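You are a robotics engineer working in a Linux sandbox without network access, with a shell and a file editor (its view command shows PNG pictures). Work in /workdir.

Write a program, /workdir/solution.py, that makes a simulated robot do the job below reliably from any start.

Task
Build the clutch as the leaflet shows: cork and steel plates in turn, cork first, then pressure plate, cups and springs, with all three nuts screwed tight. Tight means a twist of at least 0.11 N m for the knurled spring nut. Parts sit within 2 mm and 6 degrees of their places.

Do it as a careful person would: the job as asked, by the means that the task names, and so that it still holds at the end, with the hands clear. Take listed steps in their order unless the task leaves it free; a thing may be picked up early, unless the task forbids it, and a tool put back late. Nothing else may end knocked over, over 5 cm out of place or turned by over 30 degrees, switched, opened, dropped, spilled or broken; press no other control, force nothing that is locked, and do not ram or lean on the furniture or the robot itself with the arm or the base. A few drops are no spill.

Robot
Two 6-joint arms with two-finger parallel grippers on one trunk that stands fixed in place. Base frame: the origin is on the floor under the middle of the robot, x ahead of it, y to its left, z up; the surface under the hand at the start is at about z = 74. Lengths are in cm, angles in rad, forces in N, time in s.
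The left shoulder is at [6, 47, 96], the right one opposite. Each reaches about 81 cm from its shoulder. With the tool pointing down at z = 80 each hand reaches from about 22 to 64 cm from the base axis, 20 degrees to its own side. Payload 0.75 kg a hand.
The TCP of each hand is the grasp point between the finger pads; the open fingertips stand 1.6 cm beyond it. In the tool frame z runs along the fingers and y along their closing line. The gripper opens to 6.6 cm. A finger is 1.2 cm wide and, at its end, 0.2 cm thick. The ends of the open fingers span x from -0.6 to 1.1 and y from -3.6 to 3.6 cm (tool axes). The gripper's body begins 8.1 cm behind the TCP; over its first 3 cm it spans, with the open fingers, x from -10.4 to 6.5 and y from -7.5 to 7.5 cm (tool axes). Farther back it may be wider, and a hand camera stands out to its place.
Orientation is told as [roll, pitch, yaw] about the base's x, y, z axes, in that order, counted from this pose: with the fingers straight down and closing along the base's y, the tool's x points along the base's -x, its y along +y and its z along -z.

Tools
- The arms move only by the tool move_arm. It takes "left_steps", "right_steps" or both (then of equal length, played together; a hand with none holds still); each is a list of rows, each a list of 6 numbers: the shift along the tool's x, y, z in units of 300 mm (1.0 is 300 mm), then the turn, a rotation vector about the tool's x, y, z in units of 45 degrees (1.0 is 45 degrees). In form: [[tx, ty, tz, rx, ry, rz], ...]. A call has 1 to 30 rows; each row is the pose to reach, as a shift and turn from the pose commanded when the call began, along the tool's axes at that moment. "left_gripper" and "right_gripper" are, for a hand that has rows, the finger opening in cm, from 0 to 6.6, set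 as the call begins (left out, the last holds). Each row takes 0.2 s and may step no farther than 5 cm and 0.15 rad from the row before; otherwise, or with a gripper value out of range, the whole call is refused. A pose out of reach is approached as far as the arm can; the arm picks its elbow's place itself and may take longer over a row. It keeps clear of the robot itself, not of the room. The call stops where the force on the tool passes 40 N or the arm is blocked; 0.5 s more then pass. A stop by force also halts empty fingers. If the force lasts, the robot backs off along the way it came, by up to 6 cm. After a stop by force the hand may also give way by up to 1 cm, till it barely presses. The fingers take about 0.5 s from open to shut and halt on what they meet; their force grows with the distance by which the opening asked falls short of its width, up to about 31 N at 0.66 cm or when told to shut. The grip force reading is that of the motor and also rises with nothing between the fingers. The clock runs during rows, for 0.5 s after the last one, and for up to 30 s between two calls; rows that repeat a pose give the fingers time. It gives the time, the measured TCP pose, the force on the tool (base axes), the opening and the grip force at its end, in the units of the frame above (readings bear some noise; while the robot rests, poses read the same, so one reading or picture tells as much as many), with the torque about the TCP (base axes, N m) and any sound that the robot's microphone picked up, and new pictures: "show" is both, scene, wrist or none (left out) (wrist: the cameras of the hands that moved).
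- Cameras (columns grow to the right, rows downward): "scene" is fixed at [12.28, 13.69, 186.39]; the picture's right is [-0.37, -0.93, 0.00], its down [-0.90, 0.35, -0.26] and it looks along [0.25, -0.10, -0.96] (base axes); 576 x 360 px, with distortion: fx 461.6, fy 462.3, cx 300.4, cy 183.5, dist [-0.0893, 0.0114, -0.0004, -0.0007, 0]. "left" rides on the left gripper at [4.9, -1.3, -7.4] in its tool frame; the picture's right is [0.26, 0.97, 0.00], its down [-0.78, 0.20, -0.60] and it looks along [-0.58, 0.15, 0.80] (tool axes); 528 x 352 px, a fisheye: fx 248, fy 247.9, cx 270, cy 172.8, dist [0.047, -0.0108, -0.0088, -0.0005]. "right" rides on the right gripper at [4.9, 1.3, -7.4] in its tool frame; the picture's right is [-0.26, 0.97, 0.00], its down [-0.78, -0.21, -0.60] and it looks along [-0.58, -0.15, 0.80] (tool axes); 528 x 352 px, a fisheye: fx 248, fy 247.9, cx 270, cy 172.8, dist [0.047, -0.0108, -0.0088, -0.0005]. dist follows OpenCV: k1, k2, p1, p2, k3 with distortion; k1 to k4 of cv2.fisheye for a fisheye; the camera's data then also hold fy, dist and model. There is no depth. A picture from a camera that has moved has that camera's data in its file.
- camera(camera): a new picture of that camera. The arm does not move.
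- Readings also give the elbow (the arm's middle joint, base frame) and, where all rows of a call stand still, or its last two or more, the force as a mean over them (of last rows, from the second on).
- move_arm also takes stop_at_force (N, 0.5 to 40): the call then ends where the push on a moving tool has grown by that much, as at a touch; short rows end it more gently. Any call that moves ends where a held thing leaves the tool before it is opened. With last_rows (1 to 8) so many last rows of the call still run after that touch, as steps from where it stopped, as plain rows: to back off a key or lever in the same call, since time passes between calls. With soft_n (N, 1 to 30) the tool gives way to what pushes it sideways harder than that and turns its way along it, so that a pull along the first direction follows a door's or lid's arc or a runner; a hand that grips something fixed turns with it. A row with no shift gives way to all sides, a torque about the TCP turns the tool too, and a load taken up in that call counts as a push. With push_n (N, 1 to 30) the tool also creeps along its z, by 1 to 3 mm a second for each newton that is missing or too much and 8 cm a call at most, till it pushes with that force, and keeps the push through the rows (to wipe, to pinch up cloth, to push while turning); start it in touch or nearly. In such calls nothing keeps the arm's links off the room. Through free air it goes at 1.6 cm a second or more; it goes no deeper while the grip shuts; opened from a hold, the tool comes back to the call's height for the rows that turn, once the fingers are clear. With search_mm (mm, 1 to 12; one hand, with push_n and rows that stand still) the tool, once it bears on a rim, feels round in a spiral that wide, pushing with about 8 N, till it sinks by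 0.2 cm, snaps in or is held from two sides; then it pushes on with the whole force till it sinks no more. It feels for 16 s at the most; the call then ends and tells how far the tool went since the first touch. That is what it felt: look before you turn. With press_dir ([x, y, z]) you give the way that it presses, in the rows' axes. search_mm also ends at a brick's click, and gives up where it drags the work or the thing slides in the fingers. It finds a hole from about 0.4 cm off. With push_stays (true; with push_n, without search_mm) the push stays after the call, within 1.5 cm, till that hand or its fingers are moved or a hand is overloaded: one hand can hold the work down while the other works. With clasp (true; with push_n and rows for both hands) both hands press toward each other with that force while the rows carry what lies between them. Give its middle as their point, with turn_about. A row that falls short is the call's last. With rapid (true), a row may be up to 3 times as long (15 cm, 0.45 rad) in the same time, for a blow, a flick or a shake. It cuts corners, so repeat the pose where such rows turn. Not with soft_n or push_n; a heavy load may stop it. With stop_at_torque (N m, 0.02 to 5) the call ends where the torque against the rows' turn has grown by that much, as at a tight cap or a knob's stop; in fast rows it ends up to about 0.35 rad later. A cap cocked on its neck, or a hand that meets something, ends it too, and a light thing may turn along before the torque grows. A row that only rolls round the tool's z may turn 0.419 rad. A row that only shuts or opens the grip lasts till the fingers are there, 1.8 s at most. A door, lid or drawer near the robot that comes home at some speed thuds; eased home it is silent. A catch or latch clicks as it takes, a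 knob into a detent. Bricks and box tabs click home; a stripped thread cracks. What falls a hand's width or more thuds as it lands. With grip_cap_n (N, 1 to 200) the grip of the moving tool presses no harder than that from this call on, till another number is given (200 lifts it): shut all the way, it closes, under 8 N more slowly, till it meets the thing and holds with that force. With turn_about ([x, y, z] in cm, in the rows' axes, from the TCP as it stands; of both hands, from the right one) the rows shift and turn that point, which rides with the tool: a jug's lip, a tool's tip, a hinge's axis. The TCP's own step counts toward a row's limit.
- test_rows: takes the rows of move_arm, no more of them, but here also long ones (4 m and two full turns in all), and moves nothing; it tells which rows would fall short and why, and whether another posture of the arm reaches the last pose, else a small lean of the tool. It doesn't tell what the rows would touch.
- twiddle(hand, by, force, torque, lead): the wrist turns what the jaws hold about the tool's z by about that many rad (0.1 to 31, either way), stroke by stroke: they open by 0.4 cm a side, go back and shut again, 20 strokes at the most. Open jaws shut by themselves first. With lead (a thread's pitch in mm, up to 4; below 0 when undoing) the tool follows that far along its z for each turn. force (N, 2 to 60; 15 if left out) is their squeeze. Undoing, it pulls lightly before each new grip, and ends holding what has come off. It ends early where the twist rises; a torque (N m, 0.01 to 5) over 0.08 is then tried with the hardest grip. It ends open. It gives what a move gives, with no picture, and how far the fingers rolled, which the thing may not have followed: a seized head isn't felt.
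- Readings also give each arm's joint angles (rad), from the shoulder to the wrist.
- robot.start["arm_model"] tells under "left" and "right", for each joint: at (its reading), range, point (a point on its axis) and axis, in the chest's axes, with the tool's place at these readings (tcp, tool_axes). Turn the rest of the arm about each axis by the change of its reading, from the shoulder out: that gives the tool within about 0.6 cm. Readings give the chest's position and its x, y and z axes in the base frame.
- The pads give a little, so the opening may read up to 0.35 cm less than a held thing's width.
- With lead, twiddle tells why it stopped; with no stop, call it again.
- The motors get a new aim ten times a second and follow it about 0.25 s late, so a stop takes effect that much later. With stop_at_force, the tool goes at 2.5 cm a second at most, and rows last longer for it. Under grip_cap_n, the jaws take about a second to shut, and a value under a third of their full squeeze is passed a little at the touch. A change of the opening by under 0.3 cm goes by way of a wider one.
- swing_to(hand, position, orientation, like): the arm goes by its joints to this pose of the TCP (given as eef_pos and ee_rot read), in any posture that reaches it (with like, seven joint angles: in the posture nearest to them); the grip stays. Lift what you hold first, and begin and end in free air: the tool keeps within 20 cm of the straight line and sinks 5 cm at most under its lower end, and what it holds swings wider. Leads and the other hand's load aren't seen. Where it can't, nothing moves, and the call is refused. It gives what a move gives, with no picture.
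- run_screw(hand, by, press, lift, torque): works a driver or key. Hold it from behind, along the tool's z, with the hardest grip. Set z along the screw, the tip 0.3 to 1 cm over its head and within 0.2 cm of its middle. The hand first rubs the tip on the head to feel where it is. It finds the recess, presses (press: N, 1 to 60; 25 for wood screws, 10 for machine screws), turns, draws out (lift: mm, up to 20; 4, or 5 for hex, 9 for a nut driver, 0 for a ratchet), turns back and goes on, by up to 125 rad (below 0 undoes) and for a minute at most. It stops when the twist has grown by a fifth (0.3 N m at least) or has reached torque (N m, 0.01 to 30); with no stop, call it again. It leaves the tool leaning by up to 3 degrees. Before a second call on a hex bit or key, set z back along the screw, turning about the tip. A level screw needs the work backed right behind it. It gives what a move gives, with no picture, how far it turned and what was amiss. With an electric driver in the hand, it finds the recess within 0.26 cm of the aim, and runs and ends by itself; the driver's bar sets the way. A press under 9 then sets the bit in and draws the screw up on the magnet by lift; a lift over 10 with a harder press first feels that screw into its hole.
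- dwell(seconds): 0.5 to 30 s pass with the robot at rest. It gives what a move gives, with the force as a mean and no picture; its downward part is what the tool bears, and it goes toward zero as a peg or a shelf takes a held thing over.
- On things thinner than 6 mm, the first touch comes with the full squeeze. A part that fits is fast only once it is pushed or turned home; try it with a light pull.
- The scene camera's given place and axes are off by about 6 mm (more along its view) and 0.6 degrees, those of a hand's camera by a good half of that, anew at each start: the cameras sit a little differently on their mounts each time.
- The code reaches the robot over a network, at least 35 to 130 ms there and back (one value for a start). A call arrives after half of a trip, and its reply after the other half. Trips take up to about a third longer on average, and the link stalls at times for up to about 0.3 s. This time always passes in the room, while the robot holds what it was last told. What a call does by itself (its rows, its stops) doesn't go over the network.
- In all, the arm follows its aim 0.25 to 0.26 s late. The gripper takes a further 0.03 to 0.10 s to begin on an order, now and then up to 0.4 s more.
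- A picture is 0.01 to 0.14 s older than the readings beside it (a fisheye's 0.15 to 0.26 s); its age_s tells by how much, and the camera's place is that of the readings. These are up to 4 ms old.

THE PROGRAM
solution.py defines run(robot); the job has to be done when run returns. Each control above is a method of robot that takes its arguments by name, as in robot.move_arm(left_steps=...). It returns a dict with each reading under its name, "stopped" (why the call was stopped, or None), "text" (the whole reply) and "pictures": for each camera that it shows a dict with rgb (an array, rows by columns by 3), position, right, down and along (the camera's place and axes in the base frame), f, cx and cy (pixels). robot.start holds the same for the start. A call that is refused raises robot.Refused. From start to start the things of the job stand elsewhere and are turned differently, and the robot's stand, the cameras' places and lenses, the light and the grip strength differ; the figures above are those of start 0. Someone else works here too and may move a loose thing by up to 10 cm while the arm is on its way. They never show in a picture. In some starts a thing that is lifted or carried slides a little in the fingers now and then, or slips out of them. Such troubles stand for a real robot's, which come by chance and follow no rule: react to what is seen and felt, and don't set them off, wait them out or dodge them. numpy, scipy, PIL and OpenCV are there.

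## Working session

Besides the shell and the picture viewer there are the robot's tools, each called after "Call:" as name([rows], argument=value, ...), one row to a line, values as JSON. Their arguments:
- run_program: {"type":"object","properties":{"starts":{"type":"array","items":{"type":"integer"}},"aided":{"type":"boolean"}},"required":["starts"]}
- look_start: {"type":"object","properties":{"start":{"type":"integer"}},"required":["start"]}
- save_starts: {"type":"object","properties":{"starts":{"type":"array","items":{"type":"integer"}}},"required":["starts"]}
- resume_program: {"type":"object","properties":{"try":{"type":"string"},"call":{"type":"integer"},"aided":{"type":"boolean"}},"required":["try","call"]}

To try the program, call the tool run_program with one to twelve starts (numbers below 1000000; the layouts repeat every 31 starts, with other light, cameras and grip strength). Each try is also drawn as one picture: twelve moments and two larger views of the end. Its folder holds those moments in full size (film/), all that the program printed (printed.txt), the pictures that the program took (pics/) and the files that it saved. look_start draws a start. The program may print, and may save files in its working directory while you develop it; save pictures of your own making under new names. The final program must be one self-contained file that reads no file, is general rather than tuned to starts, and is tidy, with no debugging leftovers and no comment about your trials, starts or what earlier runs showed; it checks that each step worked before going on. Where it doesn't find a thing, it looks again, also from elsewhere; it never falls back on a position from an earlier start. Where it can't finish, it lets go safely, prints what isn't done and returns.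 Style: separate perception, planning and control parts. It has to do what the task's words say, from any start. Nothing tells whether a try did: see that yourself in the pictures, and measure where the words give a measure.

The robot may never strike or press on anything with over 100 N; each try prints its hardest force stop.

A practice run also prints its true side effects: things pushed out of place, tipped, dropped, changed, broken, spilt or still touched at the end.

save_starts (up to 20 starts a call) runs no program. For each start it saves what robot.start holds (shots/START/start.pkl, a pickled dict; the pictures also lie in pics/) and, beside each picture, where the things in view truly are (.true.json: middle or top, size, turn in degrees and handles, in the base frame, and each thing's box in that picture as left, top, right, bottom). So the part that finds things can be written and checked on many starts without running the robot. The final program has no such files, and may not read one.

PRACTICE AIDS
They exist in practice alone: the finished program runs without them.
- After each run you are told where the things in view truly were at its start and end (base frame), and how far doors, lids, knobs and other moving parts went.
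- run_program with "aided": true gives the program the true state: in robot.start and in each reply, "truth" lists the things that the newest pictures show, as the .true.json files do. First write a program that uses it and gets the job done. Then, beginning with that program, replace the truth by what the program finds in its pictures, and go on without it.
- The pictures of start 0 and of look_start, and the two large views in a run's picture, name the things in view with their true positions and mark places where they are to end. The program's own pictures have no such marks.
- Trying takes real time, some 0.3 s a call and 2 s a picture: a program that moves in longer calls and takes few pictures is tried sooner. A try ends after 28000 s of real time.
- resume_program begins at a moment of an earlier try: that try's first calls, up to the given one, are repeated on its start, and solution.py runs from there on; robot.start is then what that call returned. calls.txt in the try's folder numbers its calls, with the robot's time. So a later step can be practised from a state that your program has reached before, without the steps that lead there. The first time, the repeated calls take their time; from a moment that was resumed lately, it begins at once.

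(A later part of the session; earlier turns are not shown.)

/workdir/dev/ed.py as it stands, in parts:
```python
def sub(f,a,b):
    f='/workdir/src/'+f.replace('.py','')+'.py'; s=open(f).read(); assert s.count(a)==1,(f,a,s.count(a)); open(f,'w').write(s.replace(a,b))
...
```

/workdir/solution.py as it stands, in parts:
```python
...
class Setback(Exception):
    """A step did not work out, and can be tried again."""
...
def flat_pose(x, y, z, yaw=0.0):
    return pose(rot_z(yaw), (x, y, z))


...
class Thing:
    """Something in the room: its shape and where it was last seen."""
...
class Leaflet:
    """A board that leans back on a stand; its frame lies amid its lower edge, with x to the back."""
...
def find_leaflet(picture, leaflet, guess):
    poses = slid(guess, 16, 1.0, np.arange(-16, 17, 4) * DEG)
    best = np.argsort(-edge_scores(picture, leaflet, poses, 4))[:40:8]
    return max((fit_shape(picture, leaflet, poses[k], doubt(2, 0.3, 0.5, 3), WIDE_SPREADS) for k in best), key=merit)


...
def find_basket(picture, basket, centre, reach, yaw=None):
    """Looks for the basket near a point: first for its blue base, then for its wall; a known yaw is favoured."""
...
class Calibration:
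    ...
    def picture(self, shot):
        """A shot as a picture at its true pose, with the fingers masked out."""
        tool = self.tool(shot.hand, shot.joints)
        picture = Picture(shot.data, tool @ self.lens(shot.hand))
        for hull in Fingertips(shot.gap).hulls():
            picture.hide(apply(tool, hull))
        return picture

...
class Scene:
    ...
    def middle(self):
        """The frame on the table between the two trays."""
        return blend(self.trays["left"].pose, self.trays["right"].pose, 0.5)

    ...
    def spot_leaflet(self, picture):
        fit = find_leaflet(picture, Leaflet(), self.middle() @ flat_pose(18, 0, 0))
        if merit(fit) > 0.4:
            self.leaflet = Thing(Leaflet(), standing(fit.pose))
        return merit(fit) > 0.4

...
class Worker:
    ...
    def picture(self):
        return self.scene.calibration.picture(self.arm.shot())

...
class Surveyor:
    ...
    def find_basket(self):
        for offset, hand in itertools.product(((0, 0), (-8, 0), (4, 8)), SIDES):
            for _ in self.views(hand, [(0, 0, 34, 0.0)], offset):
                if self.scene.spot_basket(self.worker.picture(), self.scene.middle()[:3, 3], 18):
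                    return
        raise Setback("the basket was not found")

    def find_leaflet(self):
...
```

```bash
cd /workdir && cat src/m_survey.py && cat build.sh && wc -l solution.py
```

```text
# --------------------------------------------------------------------------
# Control: looking the table over
# --------------------------------------------------------------------------

class Surveyor:
    """Finds the things on the table."""

    # Targets ahead of the table's middle and toward the hand's own side, distances, and turns of the wrist.
    TRAY_VIEWS = [(0, 29, 36, 0.0), (-12, 38, 30, -0.7), (0, 29, 28, -1.6), (0, 29, 28, 1.6)]
    TABLE_VIEWS = [(12, 42, 28, 0.7), (15, 22, 28, 0.0), (14, 4, 28, -0.5), (0, 10, 28, 0.0),
                   (-13, 2, 28, 0.5), (-15, 20, 28, 0.0)]
    EDGE_VIEWS = [(x, y, 22, spin) for x, spin in ((-17, 0.9), (17, -0.9)) for y in (42, 28, 14, 2)[::-x // 17]]

    def __init__(self, worker):
        self.worker, self.scene, self.refuted = worker, worker.scene, []

    def views(self, hand, views, offset=(0, 0)):
        """Looks at places on the table one after the other, and yields the shots."""
        side = SIDES[hand]
        for x, y, distance, spin in views:
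            target = apply(self.scene.middle(), (x + offset[0], side * (y + offset[1]), 1))
            if self.worker.look(target, distance, side * spin, hands=[hand]):
                yield self.worker.arm.shot()

    def find_tray(self, hand):
        if self.scene.spot_tray(self.worker.arms[hand].shot()):
            return
        for x, y in itertools.product((42, 52), (0, -14, 14)):
            if self.worker.look((x, 10 + 32 * SIDES[hand] + y, TABLE), 38, hands=[hand]):
                if self.scene.spot_tray(self.worker.arm.shot()):
                    return
        raise Setback("the %s tray was not found" % hand)

    def find_basket(self):
        for offset, hand in itertools.product(((0, 0), (-8, 0), (4, 8)), SIDES):
            for _ in self.views(hand, [(0, 0, 34, 0.0)], offset):
                if self.scene.spot_basket(self.worker.picture(), self.scene.middle()[:3, 3], 18):
                    return
        raise Setback("the basket was not found")

    def find_leaflet(self):
        for x, hand in itertools.product((-12, -18), SIDES):
            tool = self.scene.middle() @ pose(pointing(0, 15 * DEG), (x, 10 * SIDES[hand], 28))
            if np.isfinite(self.worker.space.strain(hand, tool)):
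                self.worker.use(hand)
                self.worker.go(tool, **SEE)
                if self.scene.spot_leaflet(self.worker.picture()):
                    return

    def survey(self):
        """Calibrates both arms while they look the table over, and gives their shots."""
        scene, shots = self.scene, []
        for hand in SIDES:
            self.find_tray(hand)
        scene.leaflet = Thing(Leaflet(), scene.middle() @ flat_pose(15, 0, 0))
        for hand in SIDES:
            for views in (self.TRAY_VIEWS, self.TABLE_VIEWS):
                for shot in self.views(hand, views):
                    scene.calibrate(shot)
                    shots.append(shot)
                if not scene.basket:
                    self.find_basket()
                    self.find_leaflet()
        scene.calibration.solve(3)
        return shots

    def take_stock(self):
        """Finds the furniture of the job, and as many of the parts as lie in plain view."""
        scene, shots = self.scene, self.survey()
        for shape in (PressurePlate(), SteelPlate(), CorkPlate()):
            own = [shot for shot in shots if shot.hand == shape.side][:len(self.TRAY_VIEWS)]
            self.check(shape, scene.suspect_plates(own, shape, scene.trays[shape.side].pose[:3, 3], 14), 5)
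            self.check_slots(shape)
        shapes = [Cup(), Nut(), Spring()]
        for shape, suspects in zip(shapes, scene.suspect_sleeves(shots, shapes, scene.middle()[:3, 3], 54)):
            self.check(shape, suspects)

    def check(self, shape, suspects, most=8, thorough=False):
        """Takes a close look at places that seem to show a part, as long as one of its kind is missing."""
        scene, is_plate = self.scene, isinstance(shape, Plate)
        ranked = [(score * 0.5 ** self.letdowns(shape, place), place) for score, place in suspects]
        for score, place in sorted(ranked, key=first, reverse=True)[:most]:
            if scene.missing(shape) <= 0 or not scene.is_new(shape, place) or score < 0.025:
                continue
            note('suspect', shape.name, '%.2f' % score, tell(place))
            found = place
            if not (is_plate and score > 0.55):
                picture = self.look_closely(shape, place)
                found = scene.identify(picture, shape, place) if picture else None
            if found is not None and not is_plate and (thorough or lean_of(found) > 0.5):
                found = self.review(shape, found, picture)
            if found is not None and scene.is_new(shape, found):
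                scene.parts.append(Thing(shape, found))
            else:
                self.refuted.append(Thing(shape, place))

    def look_closely(self, shape, place):
        """A picture of a place, from another side after each letdown; a plate is first seen face on, then aslant."""
        count = self.letdowns(shape, place)
        slant, facing = (0.65 * (count % 3 > 0), place[:3, 2]) if isinstance(shape, Plate) else (0.45, UP)
        return self.worker.look(place[:3, 3], shape.close_look, (0, 1.4, -1.4)[count % 3], slant, facing)

    def check_slots(self, shape):
        """Takes a close look at the bare rails for a ring that did not show from afar."""
        if not isinstance(shape, PressurePlate):
            self.check(shape, [(0.2, place) for place in self.scene.bare_slots(shape)])

    def review(self, shape, place, picture):
        """The pose of a small part after two more looks at it from other sides, or None if these do not show it."""
        others = [self.worker.look(place[:3, 3], shape.close_look, spin, slant)
                  for spin, slant in ((1.6, 0.45), (-1.6, 0.1))]
        others = [other for other in others if other]
        places = [place] + [self.scene.identify(other, shape, place) for other in others]
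        return self.scene.agreed_pose([picture] + others, shape, [place for place in places if place is not None])

    def distrust(self, part):
        """Forgets a part that may have been seen wrongly, so that its kind is searched for anew."""
        self.scene.parts.remove(part)
        self.refuted.append(part)

    def letdowns(self, shape, place):
        """How often a close look at a place did not show a kind of part."""
        return sum(apart(place, other.pose) < 1.2 for other in of_kind(self.refuted, shape))

    def check_shots(self, shots, shape, centre, reach, most):
        """Follows up what some shots seem to show of a kind of part; tells whether one more was found."""
        scene, before = self.scene, self.scene.missing(shape)
        if shots and isinstance(shape, Plate):
            self.check(shape, scene.suspect_plates(shots, shape, centre, reach), most)
        elif shots:
            suspects = scene.suspect_sleeves(shots, [shape], centre, reach)[0] + scene.suspects_on_lid(shots, shape)
            self.check(shape, suspects, most, thorough=True)
        return scene.missing(shape) < before

    def check_leaning(self, shot, shape, centre):
        """Follows up what a shot seems to show of a plate that leans on something; tells whether one was found."""
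        before = self.scene.missing(shape)
        self.check(shape, self.scene.suspect_plates([shot], shape, centre, 11, leaning=True), 2)
        return self.scene.missing(shape) < before

    def follow_lead(self, lead):
        """Looks for a part round the place where it was last seen."""
        shots, shape, centre = [], lead.shape, np.array([*lead.pose[:2, 3], TABLE + Tray.top])
        for spin, distance, slant in ((0, 26, 0.1), (1.4, 26, 0.3), (-1.4, 32, 0.3)):
            if self.scene.missing(shape) > 0 and self.worker.look(centre, distance, spin, slant):
                shots.append(self.worker.arm.shot())
                if (self.check_shots(shots, shape, centre, distance - 11, 1 + len(shots))
                        or isinstance(shape, Plate) and self.check_leaning(shots[-1], shape, centre)):
                    return True
        return False

    def follow_leads(self):
        while self.scene.leads:
            self.follow_lead(self.scene.leads.pop())

    def search(self, shape):
        """Looks the whole table over for a kind of part, from new places each time."""
        scene, before = self.scene, self.scene.missing(shape)
        for offset, views in (((0, 0), self.EDGE_VIEWS), ((2, -3), self.TRAY_VIEWS + self.TABLE_VIEWS),
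                              ((-3, 5), self.EDGE_VIEWS + self.TRAY_VIEWS)):
            if isinstance(shape, Plate):
                self.check_slots(shape)
            for hand in sorted(SIDES, key=lambda hand: hand != getattr(shape, "side", hand)):
                centre = apply(scene.middle(), (0, 24 * SIDES[hand], 0))
                if (scene.missing(shape) < before
                        or self.check_shots(list(self.views(hand, views, offset)), shape, centre, 32, 5)):
                    return True
        return False


#!/bin/bash
# build.sh -> final solution.py (notes stripped);  build.sh exp.py -> solution.py with harness + experiment
cd /workdir
if [ -z "$1" ]; then cat src/*.py | grep -v '^\s*note(' > solution.py
else (echo "import os;os.environ['OPENBLAS_NUM_THREADS']='1'"; cat src/*.py dev/harness.py "$@") > solution.py; fi
python3 -m py_compile solution.py && wc -l solution.py
3250 solution.py
```

```bash
cd /workdir && cat src/p_job.py && grep -n "leaflet" src/*.py
```

```text
# --------------------------------------------------------------------------
# The job
# --------------------------------------------------------------------------

class Job:
    """Fills the seats of the basket one after the other, trying again after a setback."""

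    MOST_TRIES, MOST_MOVES = 11, 7

    def __init__(self, robot):
        self.worker = Worker(robot)
        self.scene, self.planner = self.worker.scene, self.worker.planner
        self.surveyor, self.fitter = Surveyor(self.worker), Fitter(self.worker)
        self.runner = NutRunner(self.fitter)
        self.open_seats = seats(Basket())
        self.loose_nuts, self.shifted = 0, []

    def persist(self, step, *arguments):
        """Does a step; after a setback the hand is cleared and what has moved is found again."""
        reason = None
        for _ in range(self.MOST_TRIES):
            try:
                if reason:
                    self.recover()
                return step(*arguments)
            except Setback as setback:
                note('SETBACK', setback)
                print("Setback:", setback)
                reason = str(setback)
        raise Impasse(reason)

    def recover(self):
        self.planner.shun_attempt()
        self.worker.withdraw()
        if self.scene.basket_lost:
            self.surveyor.find_basket()
        self.surveyor.follow_leads()

    def clear_away(self, part):
        """Moves a part out of the way, and looks for what it may have hidden."""
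        move, place = self.planner.aside(part), part.pose
        note('ASIDE', part.shape.name, '%.2f' % move.cost, move.hand)
        if not np.isfinite(move.cost):
            raise Impasse("there is no room for the %s" % part.shape.name)
        self.worker.pick(part, move)
        self.shifted.append(part)
        if isinstance(part.shape, Plate) and self.scene.missing(SteelPlate) > 0:
            self.scene.leads.append(Thing(SteelPlate(), place))
        self.worker.put_down(move.place)
        self.surveyor.follow_leads()

    def make_room(self, part):
        """Shifts what keeps a part from its seat: another part, or else the basket."""
        blocker = self.planner.in_the_way(part, self.open_seats[0])
        if blocker:
            return self.clear_away(blocker)
        drag = None if self.scene.is_on_basket(part) else self.planner.making_room(part)
        note('MAKE ROOM', drag and (drag.hand, drag.shift))
        if drag is None:
            self.surveyor.distrust(part)
            raise Setback("the %s cannot be taken from where it seems to lie" % part.shape.name)
        before = self.scene.basket.pose
        try:
            self.worker.drag_basket(drag)
        finally:
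            self.worker.withdraw()
            self.surveyor.find_basket()
            self.scene.basket_dragged += (self.scene.basket.pose - before)[:3, 3] * (1, 1, 0)

    def uncover_steel(self):
        """Takes the pressure plate off the steel plates, which it may hide."""
        scene = self.scene
        if scene.missing(PressurePlate) > 0:
            self.surveyor.search(PressurePlate())
        for lid in of_kind(scene.parts, PressurePlate):
            if lid not in self.shifted and (scene.missing(SteelPlate) > 0 or any(
                    lid in scene.lying_on(plate) for plate in of_kind(scene.parts, SteelPlate))):
                self.clear_away(lid)

    def free_parts(self, shape):
        """Parts of a kind that can be taken; if there are none, one is uncovered or searched for."""
        scene = self.scene
        if isinstance(shape, SteelPlate):
            self.uncover_steel()
        for part in list(filter(scene.is_on_basket, scene.parts)):
            if part.shape.name != shape.name:
                self.clear_away(part)
        for _ in range(4):
            known = of_kind(scene.parts, shape)
            free = list(filter(scene.is_on_basket, known)) or [part for part in known if not scene.lying_on(part)]
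            if free:
                return free
            if known:
                self.clear_away(scene.lying_on(known[0])[0])
            elif not self.surveyor.search(shape):
                break
        raise Impasse("no %s was found" % shape.name)

    def fetch(self, seat):
        """Gets a part into a hand that can bring it to the seat, setting it down on the way if need be."""
        for _ in range(self.MOST_MOVES):
            plans = [(self.planner.to_seat(part, seat), part) for part in self.free_parts(seat.shape)]
            plan, part = min(plans, key=lambda option: option[0].cost)
            note('MOVE', part.shape.name, '%.2f' % plan.cost, plan.move.hand, plan.move.hold and round(plan.move.hold.lean / DEG), plan.last, tell(part.pose))
            if not np.isfinite(plan.cost):
                self.make_room(part)
                continue
            self.worker.pick(part, plan.move)
            if plan.last:
                return
            self.worker.put_down(plan.move.place)
        raise Setback("the %s did not get to its seat" % seat.shape.name)

    def mount(self, seat):
        """Brings a part to its seat, unless a try that failed may have left one there, and makes sure of it."""
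        is_nut, picture = isinstance(seat.shape, Nut), None
        if not (self.scene.seat_unchecked and self.scene.missing(seat.shape) > 0):
            self.fetch(seat)
            (self.runner.start if is_nut else self.fitter.insert)(seat)
            picture = self.worker.picture()
        self.fitter.check_seat(seat, picture)
        if is_nut and not self.runner.tighten(seat):
            self.loose_nuts += 1

    def fill(self, seat):
        self.persist(self.mount, seat)
        self.scene.basket.shape.mounted.append(Thing(seat.shape, seat.pose))
        self.scene.seat_unchecked = False
        self.open_seats.pop(0)

    def build(self):
        self.persist(self.surveyor.take_stock)
        while self.open_seats:
            self.fill(self.open_seats[0])

    def finish(self):
        """Leaves both hands empty and clear, and tells what is not done."""
        worker = self.worker
        for _ in range(3):
            try:
                if worker.load:
                    worker.withdraw()
                for hand in sorted(SIDES, key=lambda hand: hand != worker.arm.hand):
                    worker.park(hand)
                break
            except (Setback, Impasse) as trouble:
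                print("Setback:", trouble)
        if self.open_seats:
            print("Not put in:", ", ".join(seat.shape.name for seat in self.open_seats))
        if self.loose_nuts:
            print("Not felt to be tight: %d of the nuts" % self.loose_nuts)
        if not self.open_seats and not self.loose_nuts:
            print("The clutch is built, and all three nuts are tight.")


def run(robot):
    job = Job(robot)
    try:
        job.build()
    except Exception as trouble:  # Whatever ends the work, the hands still have to let go and get clear.
        print("Cannot go on:", trouble)
    job.finish()
src/a_geometry.py:7:The job     fills the seats in the leaflet's order, checks each one, and looks and tries again after a setback.
src/b_shapes.py:184:    name, size = "leaflet", 38.0
src/b_shapes.py:195:        """The leaflet but for its lowest strip, before which a part may stand."""
src/c_vision.py:300:def find_leaflet(picture, leaflet, guess):
src/c_vision.py:302:    best = np.argsort(-edge_scores(picture, leaflet, poses, 4))[:40:8]
src/c_vision.py:303:    return max((fit_shape(picture, leaflet, poses[k], doubt(2, 0.3, 0.5, 3), WIDE_SPREADS) for k in best), key=merit)
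src/e_scene.py:20:        self.trays, self.basket, self.leaflet, self.parts = {}, None, None, []
src/e_scene.py:48:    def spot_leaflet(self, picture):
src/e_scene.py:49:        fit = find_leaflet(picture, Leaflet(), self.middle() @ flat_pose(18, 0, 0))
src/e_scene.py:50:        note('leaflet', tell(inverse(self.middle()) @ fit.pose), merit(fit))
src/e_scene.py:52:            self.leaflet = Thing(Leaflet(), standing(fit.pose))
src/e_scene.py:103:        return [*self.trays.values(), *filter(None, (self.basket, self.leaflet)), *self.parts]
src/e_scene.py:133:        """Whether a part at a place would be another than the known, the built-in and those drawn on the leaflet."""
src/e_scene.py:134:        if self.leaflet.shape.distance(apply(inverse(self.leaflet.pose), place[:3, 3])) < 0:
src/e_scene.py:167:            picture = self.uncovered(shot, [self.basket, self.leaflet, *self.parts])
src/i_plan.py:70:    """Where the parts belong in the basket's frame, in the order of the leaflet."""
src/m_survey.py:41:    def find_leaflet(self):
src/m_survey.py:47:                if self.scene.spot_leaflet(self.worker.picture()):
src/m_survey.py:55:        scene.leaflet = Thing(Leaflet(), scene.middle() @ flat_pose(15, 0, 0))
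src/m_survey.py:63:                    self.find_leaflet()
```

```bash
cd /workdir && sed -n 1,200p src/e_scene.py; sed -n 180,205p src/b_shapes.py; cat dev/ed.py
```

```text
# --------------------------------------------------------------------------
# Perception: what is where
# --------------------------------------------------------------------------

def standing(place):
    return flat_pose(place[0, 3], place[1, 3], TABLE, yaw_of(place))


def of_kind(things, shape):
    return [thing for thing in things if thing.shape.name == shape.name]


class Scene:
    """The things on the table as they were last seen."""

    WORKPLACE = (-20, -49), (22, 49)

    def __init__(self, start):
        self.calibration = Calibration(start)
        self.trays, self.basket, self.leaflet, self.parts = {}, None, None, []
        self.leads, self.basket_lost, self.basket_dragged, self.seat_unchecked = [], False, np.zeros(3), False

    def middle(self):
        """The frame on the table between the two trays."""
        return blend(self.trays["left"].pose, self.trays["right"].pose, 0.5)

    def spot_tray(self, shot):
        """Looks for the tray on a hand's own side."""
        hand, side = shot.hand, SIDES[shot.hand]
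        self.calibration.learn_mount(shot)
        if hand not in self.trays:
            picture = self.calibration.picture(shot)
            fit = find_tray(picture, Tray(side), np.array([48, 10 + 32 * side, TABLE]), 22)
            if fit:
                self.trays[hand] = Thing(Tray(side), standing(fit.pose))
                self.calibration.record(shot, picture, self.trays[hand], fit)
                self.calibration.solve(4)
        return hand in self.trays

    def spot_basket(self, picture, centre, reach):
        shape = self.basket.shape if self.basket else Basket()
        fit = find_basket(picture, shape, centre, reach, self.basket and yaw_of(self.basket.pose))
        note('basket', tell(fit.pose), merit(fit))
        if merit(fit) > 0.38:
            self.basket, self.basket_lost = Thing(shape, standing(fit.pose)), False
        return merit(fit) > 0.38

    def spot_leaflet(self, picture):
        fit = find_leaflet(picture, Leaflet(), self.middle() @ flat_pose(18, 0, 0))
        note('leaflet', tell(inverse(self.middle()) @ fit.pose), merit(fit))
        if merit(fit) > 0.4:
            self.leaflet = Thing(Leaflet(), standing(fit.pose))
        return merit(fit) > 0.4

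    def calibrate(self, shot):
        """Betters the calibration by the fingertips, the trays and the basket in a shot."""
        self.calibration.learn_mount(shot)
        picture = self.calibration.picture(shot)
        rough = sum(sighting.hand == shot.hand for sighting in self.calibration.sightings) < 4
        for thing in [*self.trays.values(), *filter(None, [self.basket])]:
            if picture.shows(picture.project(apply(thing.pose, thing.shape.edges(picture.eye_in(thing.pose))[0]))
                             ).mean() > 0.35:
                fit = nearby_fit(picture, thing.shape, thing.pose, doubt(1, 1, 2, 2))
                if rough and thing is not self.basket:
                    fit = max(fit, find_tray(picture, thing.shape, thing.pose[:3, 3], 5) or fit, key=merit)
                if merit(fit) > (0.4 if thing is self.basket else 0.55):
                    self.calibration.record(shot, picture, thing, fit)
        self.calibration.solve(3 if rough else 1)

    def missing(self, shape):
        """How many parts of a kind are neither in the basket nor known on the table."""
        return (len(of_kind(seats(self.basket.shape), shape))
                - len(of_kind(self.parts + self.basket.shape.mounted, shape)))

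    def is_on_basket(self, part):
        """Whether a part lies on the basket, or may lean on it."""
        return apart(part.pose, self.basket.pose) < Basket.wall_outer + part.shape.size * isinstance(part.shape, Plate)

    def under_gear(self, shape, place):
        """How far a part at a place reaches in under the basket's gear."""
        points = apply(inverse(self.basket.pose) @ place, arc(shape.size - 0.5, 0, 36)[0])
        return Basket.gear - np.hypot(*points[points[:, 2] < Basket.floor - 1, :2].T).min(initial=np.inf)

    def lose(self, part):
        """Keeps only a lead to a part that is not as it was thought to be; over the basket it may be in its seat."""
        if part in self.parts:
            self.parts.remove(part)
        self.leads.append(part)
        self.seat_unchecked |= self.is_on_basket(part)

    def lying_on(self, part):
        """The known parts that lie on a plate; heights are seen too roughly to put a ring over the pressure plate."""
        def lies_on(other):
            if isinstance(other.shape, Sleeve):
                return apart(other.pose, part.pose) < part.shape.outer and other.pose[2, 3] > part.pose[2, 3] + 0.3
            favour = 0.7 * (isinstance(other.shape, PressurePlate) - isinstance(part.shape, PressurePlate))
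            return (apart(other.pose, part.pose) < part.shape.outer + other.shape.outer + 0.2
                    and other.pose[2, 3] + favour > part.pose[2, 3])

        return [other for other in self.parts if isinstance(part.shape, Plate) and other is not part and lies_on(other)]

    def things(self):
        return [*self.trays.values(), *filter(None, (self.basket, self.leaflet)), *self.parts]

    def lid_is_on(self):
        """Whether the pressure plate is built in."""
        return self.basket is not None and bool(of_kind(self.basket.shape.mounted, PressurePlate))

    def support(self, points):
        """The height of the table, the tray or the built-in pressure plate under points."""
        over_trays = [box_distance(apply(inverse(tray.pose), points)[..., :2], *tray.shape.bounds()) < 0
                      for tray in self.trays.values()]
        heights = TABLE + Tray.top * np.any(over_trays, axis=0)
        if not self.lid_is_on():
            return heights
        inside = np.linalg.norm((points - self.basket.pose[:3, 3])[..., :2], axis=-1) < Basket.wall_inner
        return heights + inside * (TABLE + self.basket.shape.level - heights)

    def off_posts(self, points):
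        """How far points lie beside the nearest of the basket's studs and its middle, where the knob stands."""
        posts = np.r_[self.basket.shape.studs(), [(0, 0)]]
        return np.linalg.norm(apply(inverse(self.basket.pose), points)[..., None, :2] - posts, axis=-1).min(axis=-1)

    def uncovered(self, shot, things):
        """A shot as a picture less what some things cover."""
        picture = self.calibration.picture(shot)
        for thing in things:
            for hull in thing.shape.hulls():
                picture.hide(apply(thing.pose, hull), 1)
        return picture

    def is_new(self, shape, place):
        """Whether a part at a place would be another than the known, the built-in and those drawn on the leaflet."""
        if self.leaflet.shape.distance(apply(inverse(self.leaflet.pose), place[:3, 3])) < 0:
            return False
        if isinstance(shape, Plate):
            others = of_kind(self.parts, shape) + [self.basket] * bool(lean_of(place) < 12 * DEG)
            return all(apart(place, other.pose) > 2.5 for other in others) and self.under_gear(shape, place) < 2.5
        return self.off_posts(place[:3, 3]) > 0.8 and all(
            apart(place, other.pose) > 1.1 for other in self.parts if isinstance(other.shape, Sleeve))

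    def suspect_plates(self, shots, shape, centre, reach, leaning=False):
        """Places at which the shots seem to show a kind of plate, level or leaning, the likeliest first."""
        found, places = [], []
        for picture in map(self.calibration.picture, shots):
            if leaning:
                fits = find_leaning_plates(picture, shape, np.array([*centre[:2], TABLE + Basket.floor]), reach, 5)
            else:
                fits = [fit for level in (TABLE + 0.6, TABLE + Tray.rail_top + 0.3) for fit in find_plates(
                    picture, shape, np.array([*centre[:2], level]), reach, 4, doubt(0.5, 0.6, 4, 4))]
            found += [(merit(fit), fit.pose) for fit in fits if coloured_share(picture, shape, fit.pose) > 0.35]
        for score, place in sorted(found, key=first, reverse=True):
            if score > 0.25 and self.is_new(shape, place) and all(apart(place, other[1]) > 2.5 for other in places):
                places.append((score, place))
        return places

    def bare_slots(self, shape):
        """The places on the rails of a kind of plate's own tray at which no plate is known to lie."""
        tray, plates = self.trays[shape.side], [part for part in self.parts if isinstance(part.shape, Plate)]
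        places = [tray.pose @ flat_pose(*slot, Tray.rail_top + shape.thick) for slot in tray.shape.slots()]
        return [place for place in places if all(apart(place, plate.pose) > 4 for plate in plates)]

    def suspect_sleeves(self, shots, shapes, centre, reach):
        """For each of some kinds of small part, the places at which the shots seem to show one."""
        maps = []
        for shot in shots:
            picture = self.uncovered(shot, [self.basket, self.leaflet, *self.parts])
            view = FlatView(picture, np.array([*centre[:2], TABLE + Tray.top]), reach, 0.25)
            maps.append(view.blobs([shape.tint for shape in shapes]))
        beyond = box_distance(apply(inverse(self.middle()), view.points)[..., :2], *self.WORKPLACE)
        spots = np.concatenate([tray.shape.spots() @ tray.pose[:2, :2].T + tray.pose[:2, 3]
                                for tray in self.trays.values()])
        off_spots = np.linalg.norm(view.points[..., None, :2] - spots, axis=-1).min(axis=-1)
        weights, suspects = np.interp(beyond, (0, 6, 14), (1, 0.5, 0)) * np.interp(off_spots, (0.6, 1.4), (0.6, 1)), []
        for kind in np.swapaxes(maps, 0, 1):
            scores = cv2.GaussianBlur(median_of(kind), (0, 0), 1) * weights.astype(np.float32)
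            suspects.append([(scores[cell], flat_pose(*view.points[cell]))
                             for cell in peaks_of(scores, 5, 8) if scores[cell] > 0.06])
        return suspects

    def suspects_on_lid(self, shots, shape):
        """The places on the built-in pressure plate at which the shots seem to show a loose small part of a kind."""
        if not self.lid_is_on():
            return []
        basket, maps = self.basket, []
        centre = apply(basket.pose, (basket.shape.level + 0.7) * UP)
        alike = [Thing(shape, basket.pose @ part.pose) for part in of_kind(basket.shape.mounted, shape)]
        for shot in shots:
            view = FlatView(self.uncovered(shot, alike), centre, Basket.wall_outer, 0.25)
            maps.append(np.where(view.clear, likeness(tones_of(view.colour), shape.tint) > 0.85, np.nan))
        inside = np.linalg.norm(view.points - centre, axis=-1) < Basket.wall_inner - 0.4
        scores = 0.4 * cv2.GaussianBlur(inside * median_of(np.array(maps)), (0, 0), 0.45 / view.pitch)
        return [(scores[cell], flat_pose(*view.points[cell])) for cell in peaks_of(scores, 5, 6)
                if scores[cell] > 0.07 and self.off_posts(view.points[cell]) > 0.8]

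    def identify(self, picture, shape, place):
        """The pose of a part that seems to be near a place, or None if it is not there."""
        if isinstance(shape, Plate):
            prior = doubt(0.5, 0.5, 3, 4)
            fits = [nearby_fit(picture, shape, place, prior, reach) for reach in (0.3, 1.0)]

class Leaflet:
    """A board that leans back on a stand; its frame lies amid its lower edge, with x to the back."""

    name, size = "leaflet", 38.0
    half_width, length, lean, foot = 21.0, 29.7, 30 * DEG, 0.7

    def board(self):
        return pose(rot_y(self.lean), (0, 0, self.foot))

    def corners(self):
        return apply(self.board(), [(0, side * self.half_width, rise) for side, rise in (
            (-1, 0), (1, 0), (1, self.length), (-1, self.length))])

    def hulls(self):
        """The leaflet but for its lowest strip, before which a part may stand."""
        return [self.corners() + (2.5, 0, 3)]

    def edges(self, eye):
        corners = self.corners()
        return everything(joined([line(corners[k - 1], corners[k], 40) for k in range(4)]))

    def distance(self, points):
        return box_distance(apply(inverse(self.board()), points),
                            (0, -self.half_width, -10), (25, self.half_width, self.length))

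def sub(f,a,b):
    f='/workdir/src/'+f.replace('.py','')+'.py'; s=open(f).read(); assert s.count(a)==1,(f,a,s.count(a)); open(f,'w').write(s.replace(a,b))
def between(f,a,b,new):
    f='/workdir/src/'+f.replace('.py','')+'.py'; s=open(f).read(); assert s.count(a)==1,(f,a,s.count(a)); i=s.index(a); j=s.index(b,i) if b else len(s); open(f,'w').write(s[:i]+new+s[j:])
```

```bash
cd /workdir/dev && cat > e45.py <<'EOF'
from ed import *
sub('m_survey','''        self.worker, self.scene, self.refuted = worker, worker.scene, []
''','''        self.worker, self.scene, self.refuted, self.leaflet_seen = worker, worker.scene, [], False
''')
sub('m_survey','''                if self.scene.spot_leaflet(self.worker.picture()):
                    return

''','''                self.leaflet_seen = self.scene.spot_leaflet(self.worker.picture())
                if self.leaflet_seen:
                    return
        raise Setback("the leaflet was not found")

''')
sub('m_survey','''        scene.leaflet = Thing(Leaflet(), scene.middle() @ flat_pose(15, 0, 0))
''','''        if not self.leaflet_seen:  # Until it is seen, a stand-in keeps the hands off the space behind the trays.
            scene.leaflet = Thing(Leaflet(), scene.middle() @ flat_pose(15, 0, 0))
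''')
sub('m_survey','''                    self.find_basket()
                    self.find_leaflet()
''','''                    self.find_basket()
                if not self.leaflet_seen:
                    self.find_leaflet()
''')
EOF
python3 e45.py && cd .. && ./build.sh && python3 dev/lint.py && sed -n 1,40p solution.py && grep -n "OPENBLAS\|setNumThreads" solution.py
```

```text
3254 solution.py
unused def run 3248
unused arg edges eye 319
unused arg edges eye 388
unused arg edges eye 414
unused arg edges eye 478
unused arg edges eye 495
undefined set()
lines 3255 >120: 0 max 120
"""Builds a multi-plate clutch: cork and steel plates in turn, then pressure plate, cups, springs and three nuts.

Perception  fits models of the parts, the basket and the trays to the edges in the hand cameras' pictures,
            and learns from these fits how far the arms and cameras are off their readings.
Planning    chooses hand, hold and resting places for each part, and the ways through free air.
Control     leads the soft arms by sight, feels the parts into their seats and turns the nuts till they are tight.
The job     fills the seats in the leaflet's order, checks each one, and looks and tries again after a setback.
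"""

import itertools
from collections import namedtuple
from contextlib import suppress

import cv2
import numpy as np
from scipy.spatial.transform import Rotation

cv2.setNumThreads(1)

TABLE = 74.0
UP = np.array([0.0, 0.0, 1.0])
DOWNWARD = np.diag([-1.0, 1.0, -1.0])
DEG = np.pi / 180
SIDES = {"left": 1, "right": -1}


class Setback(Exception):
    """A step did not work out, and can be tried again."""


class Slip(Setback):
    """What the fingers held has left them."""


class Impasse(Exception):
    """The job cannot go on."""


def first(option):
    return option[0]
18:cv2.setNumThreads(1)
```

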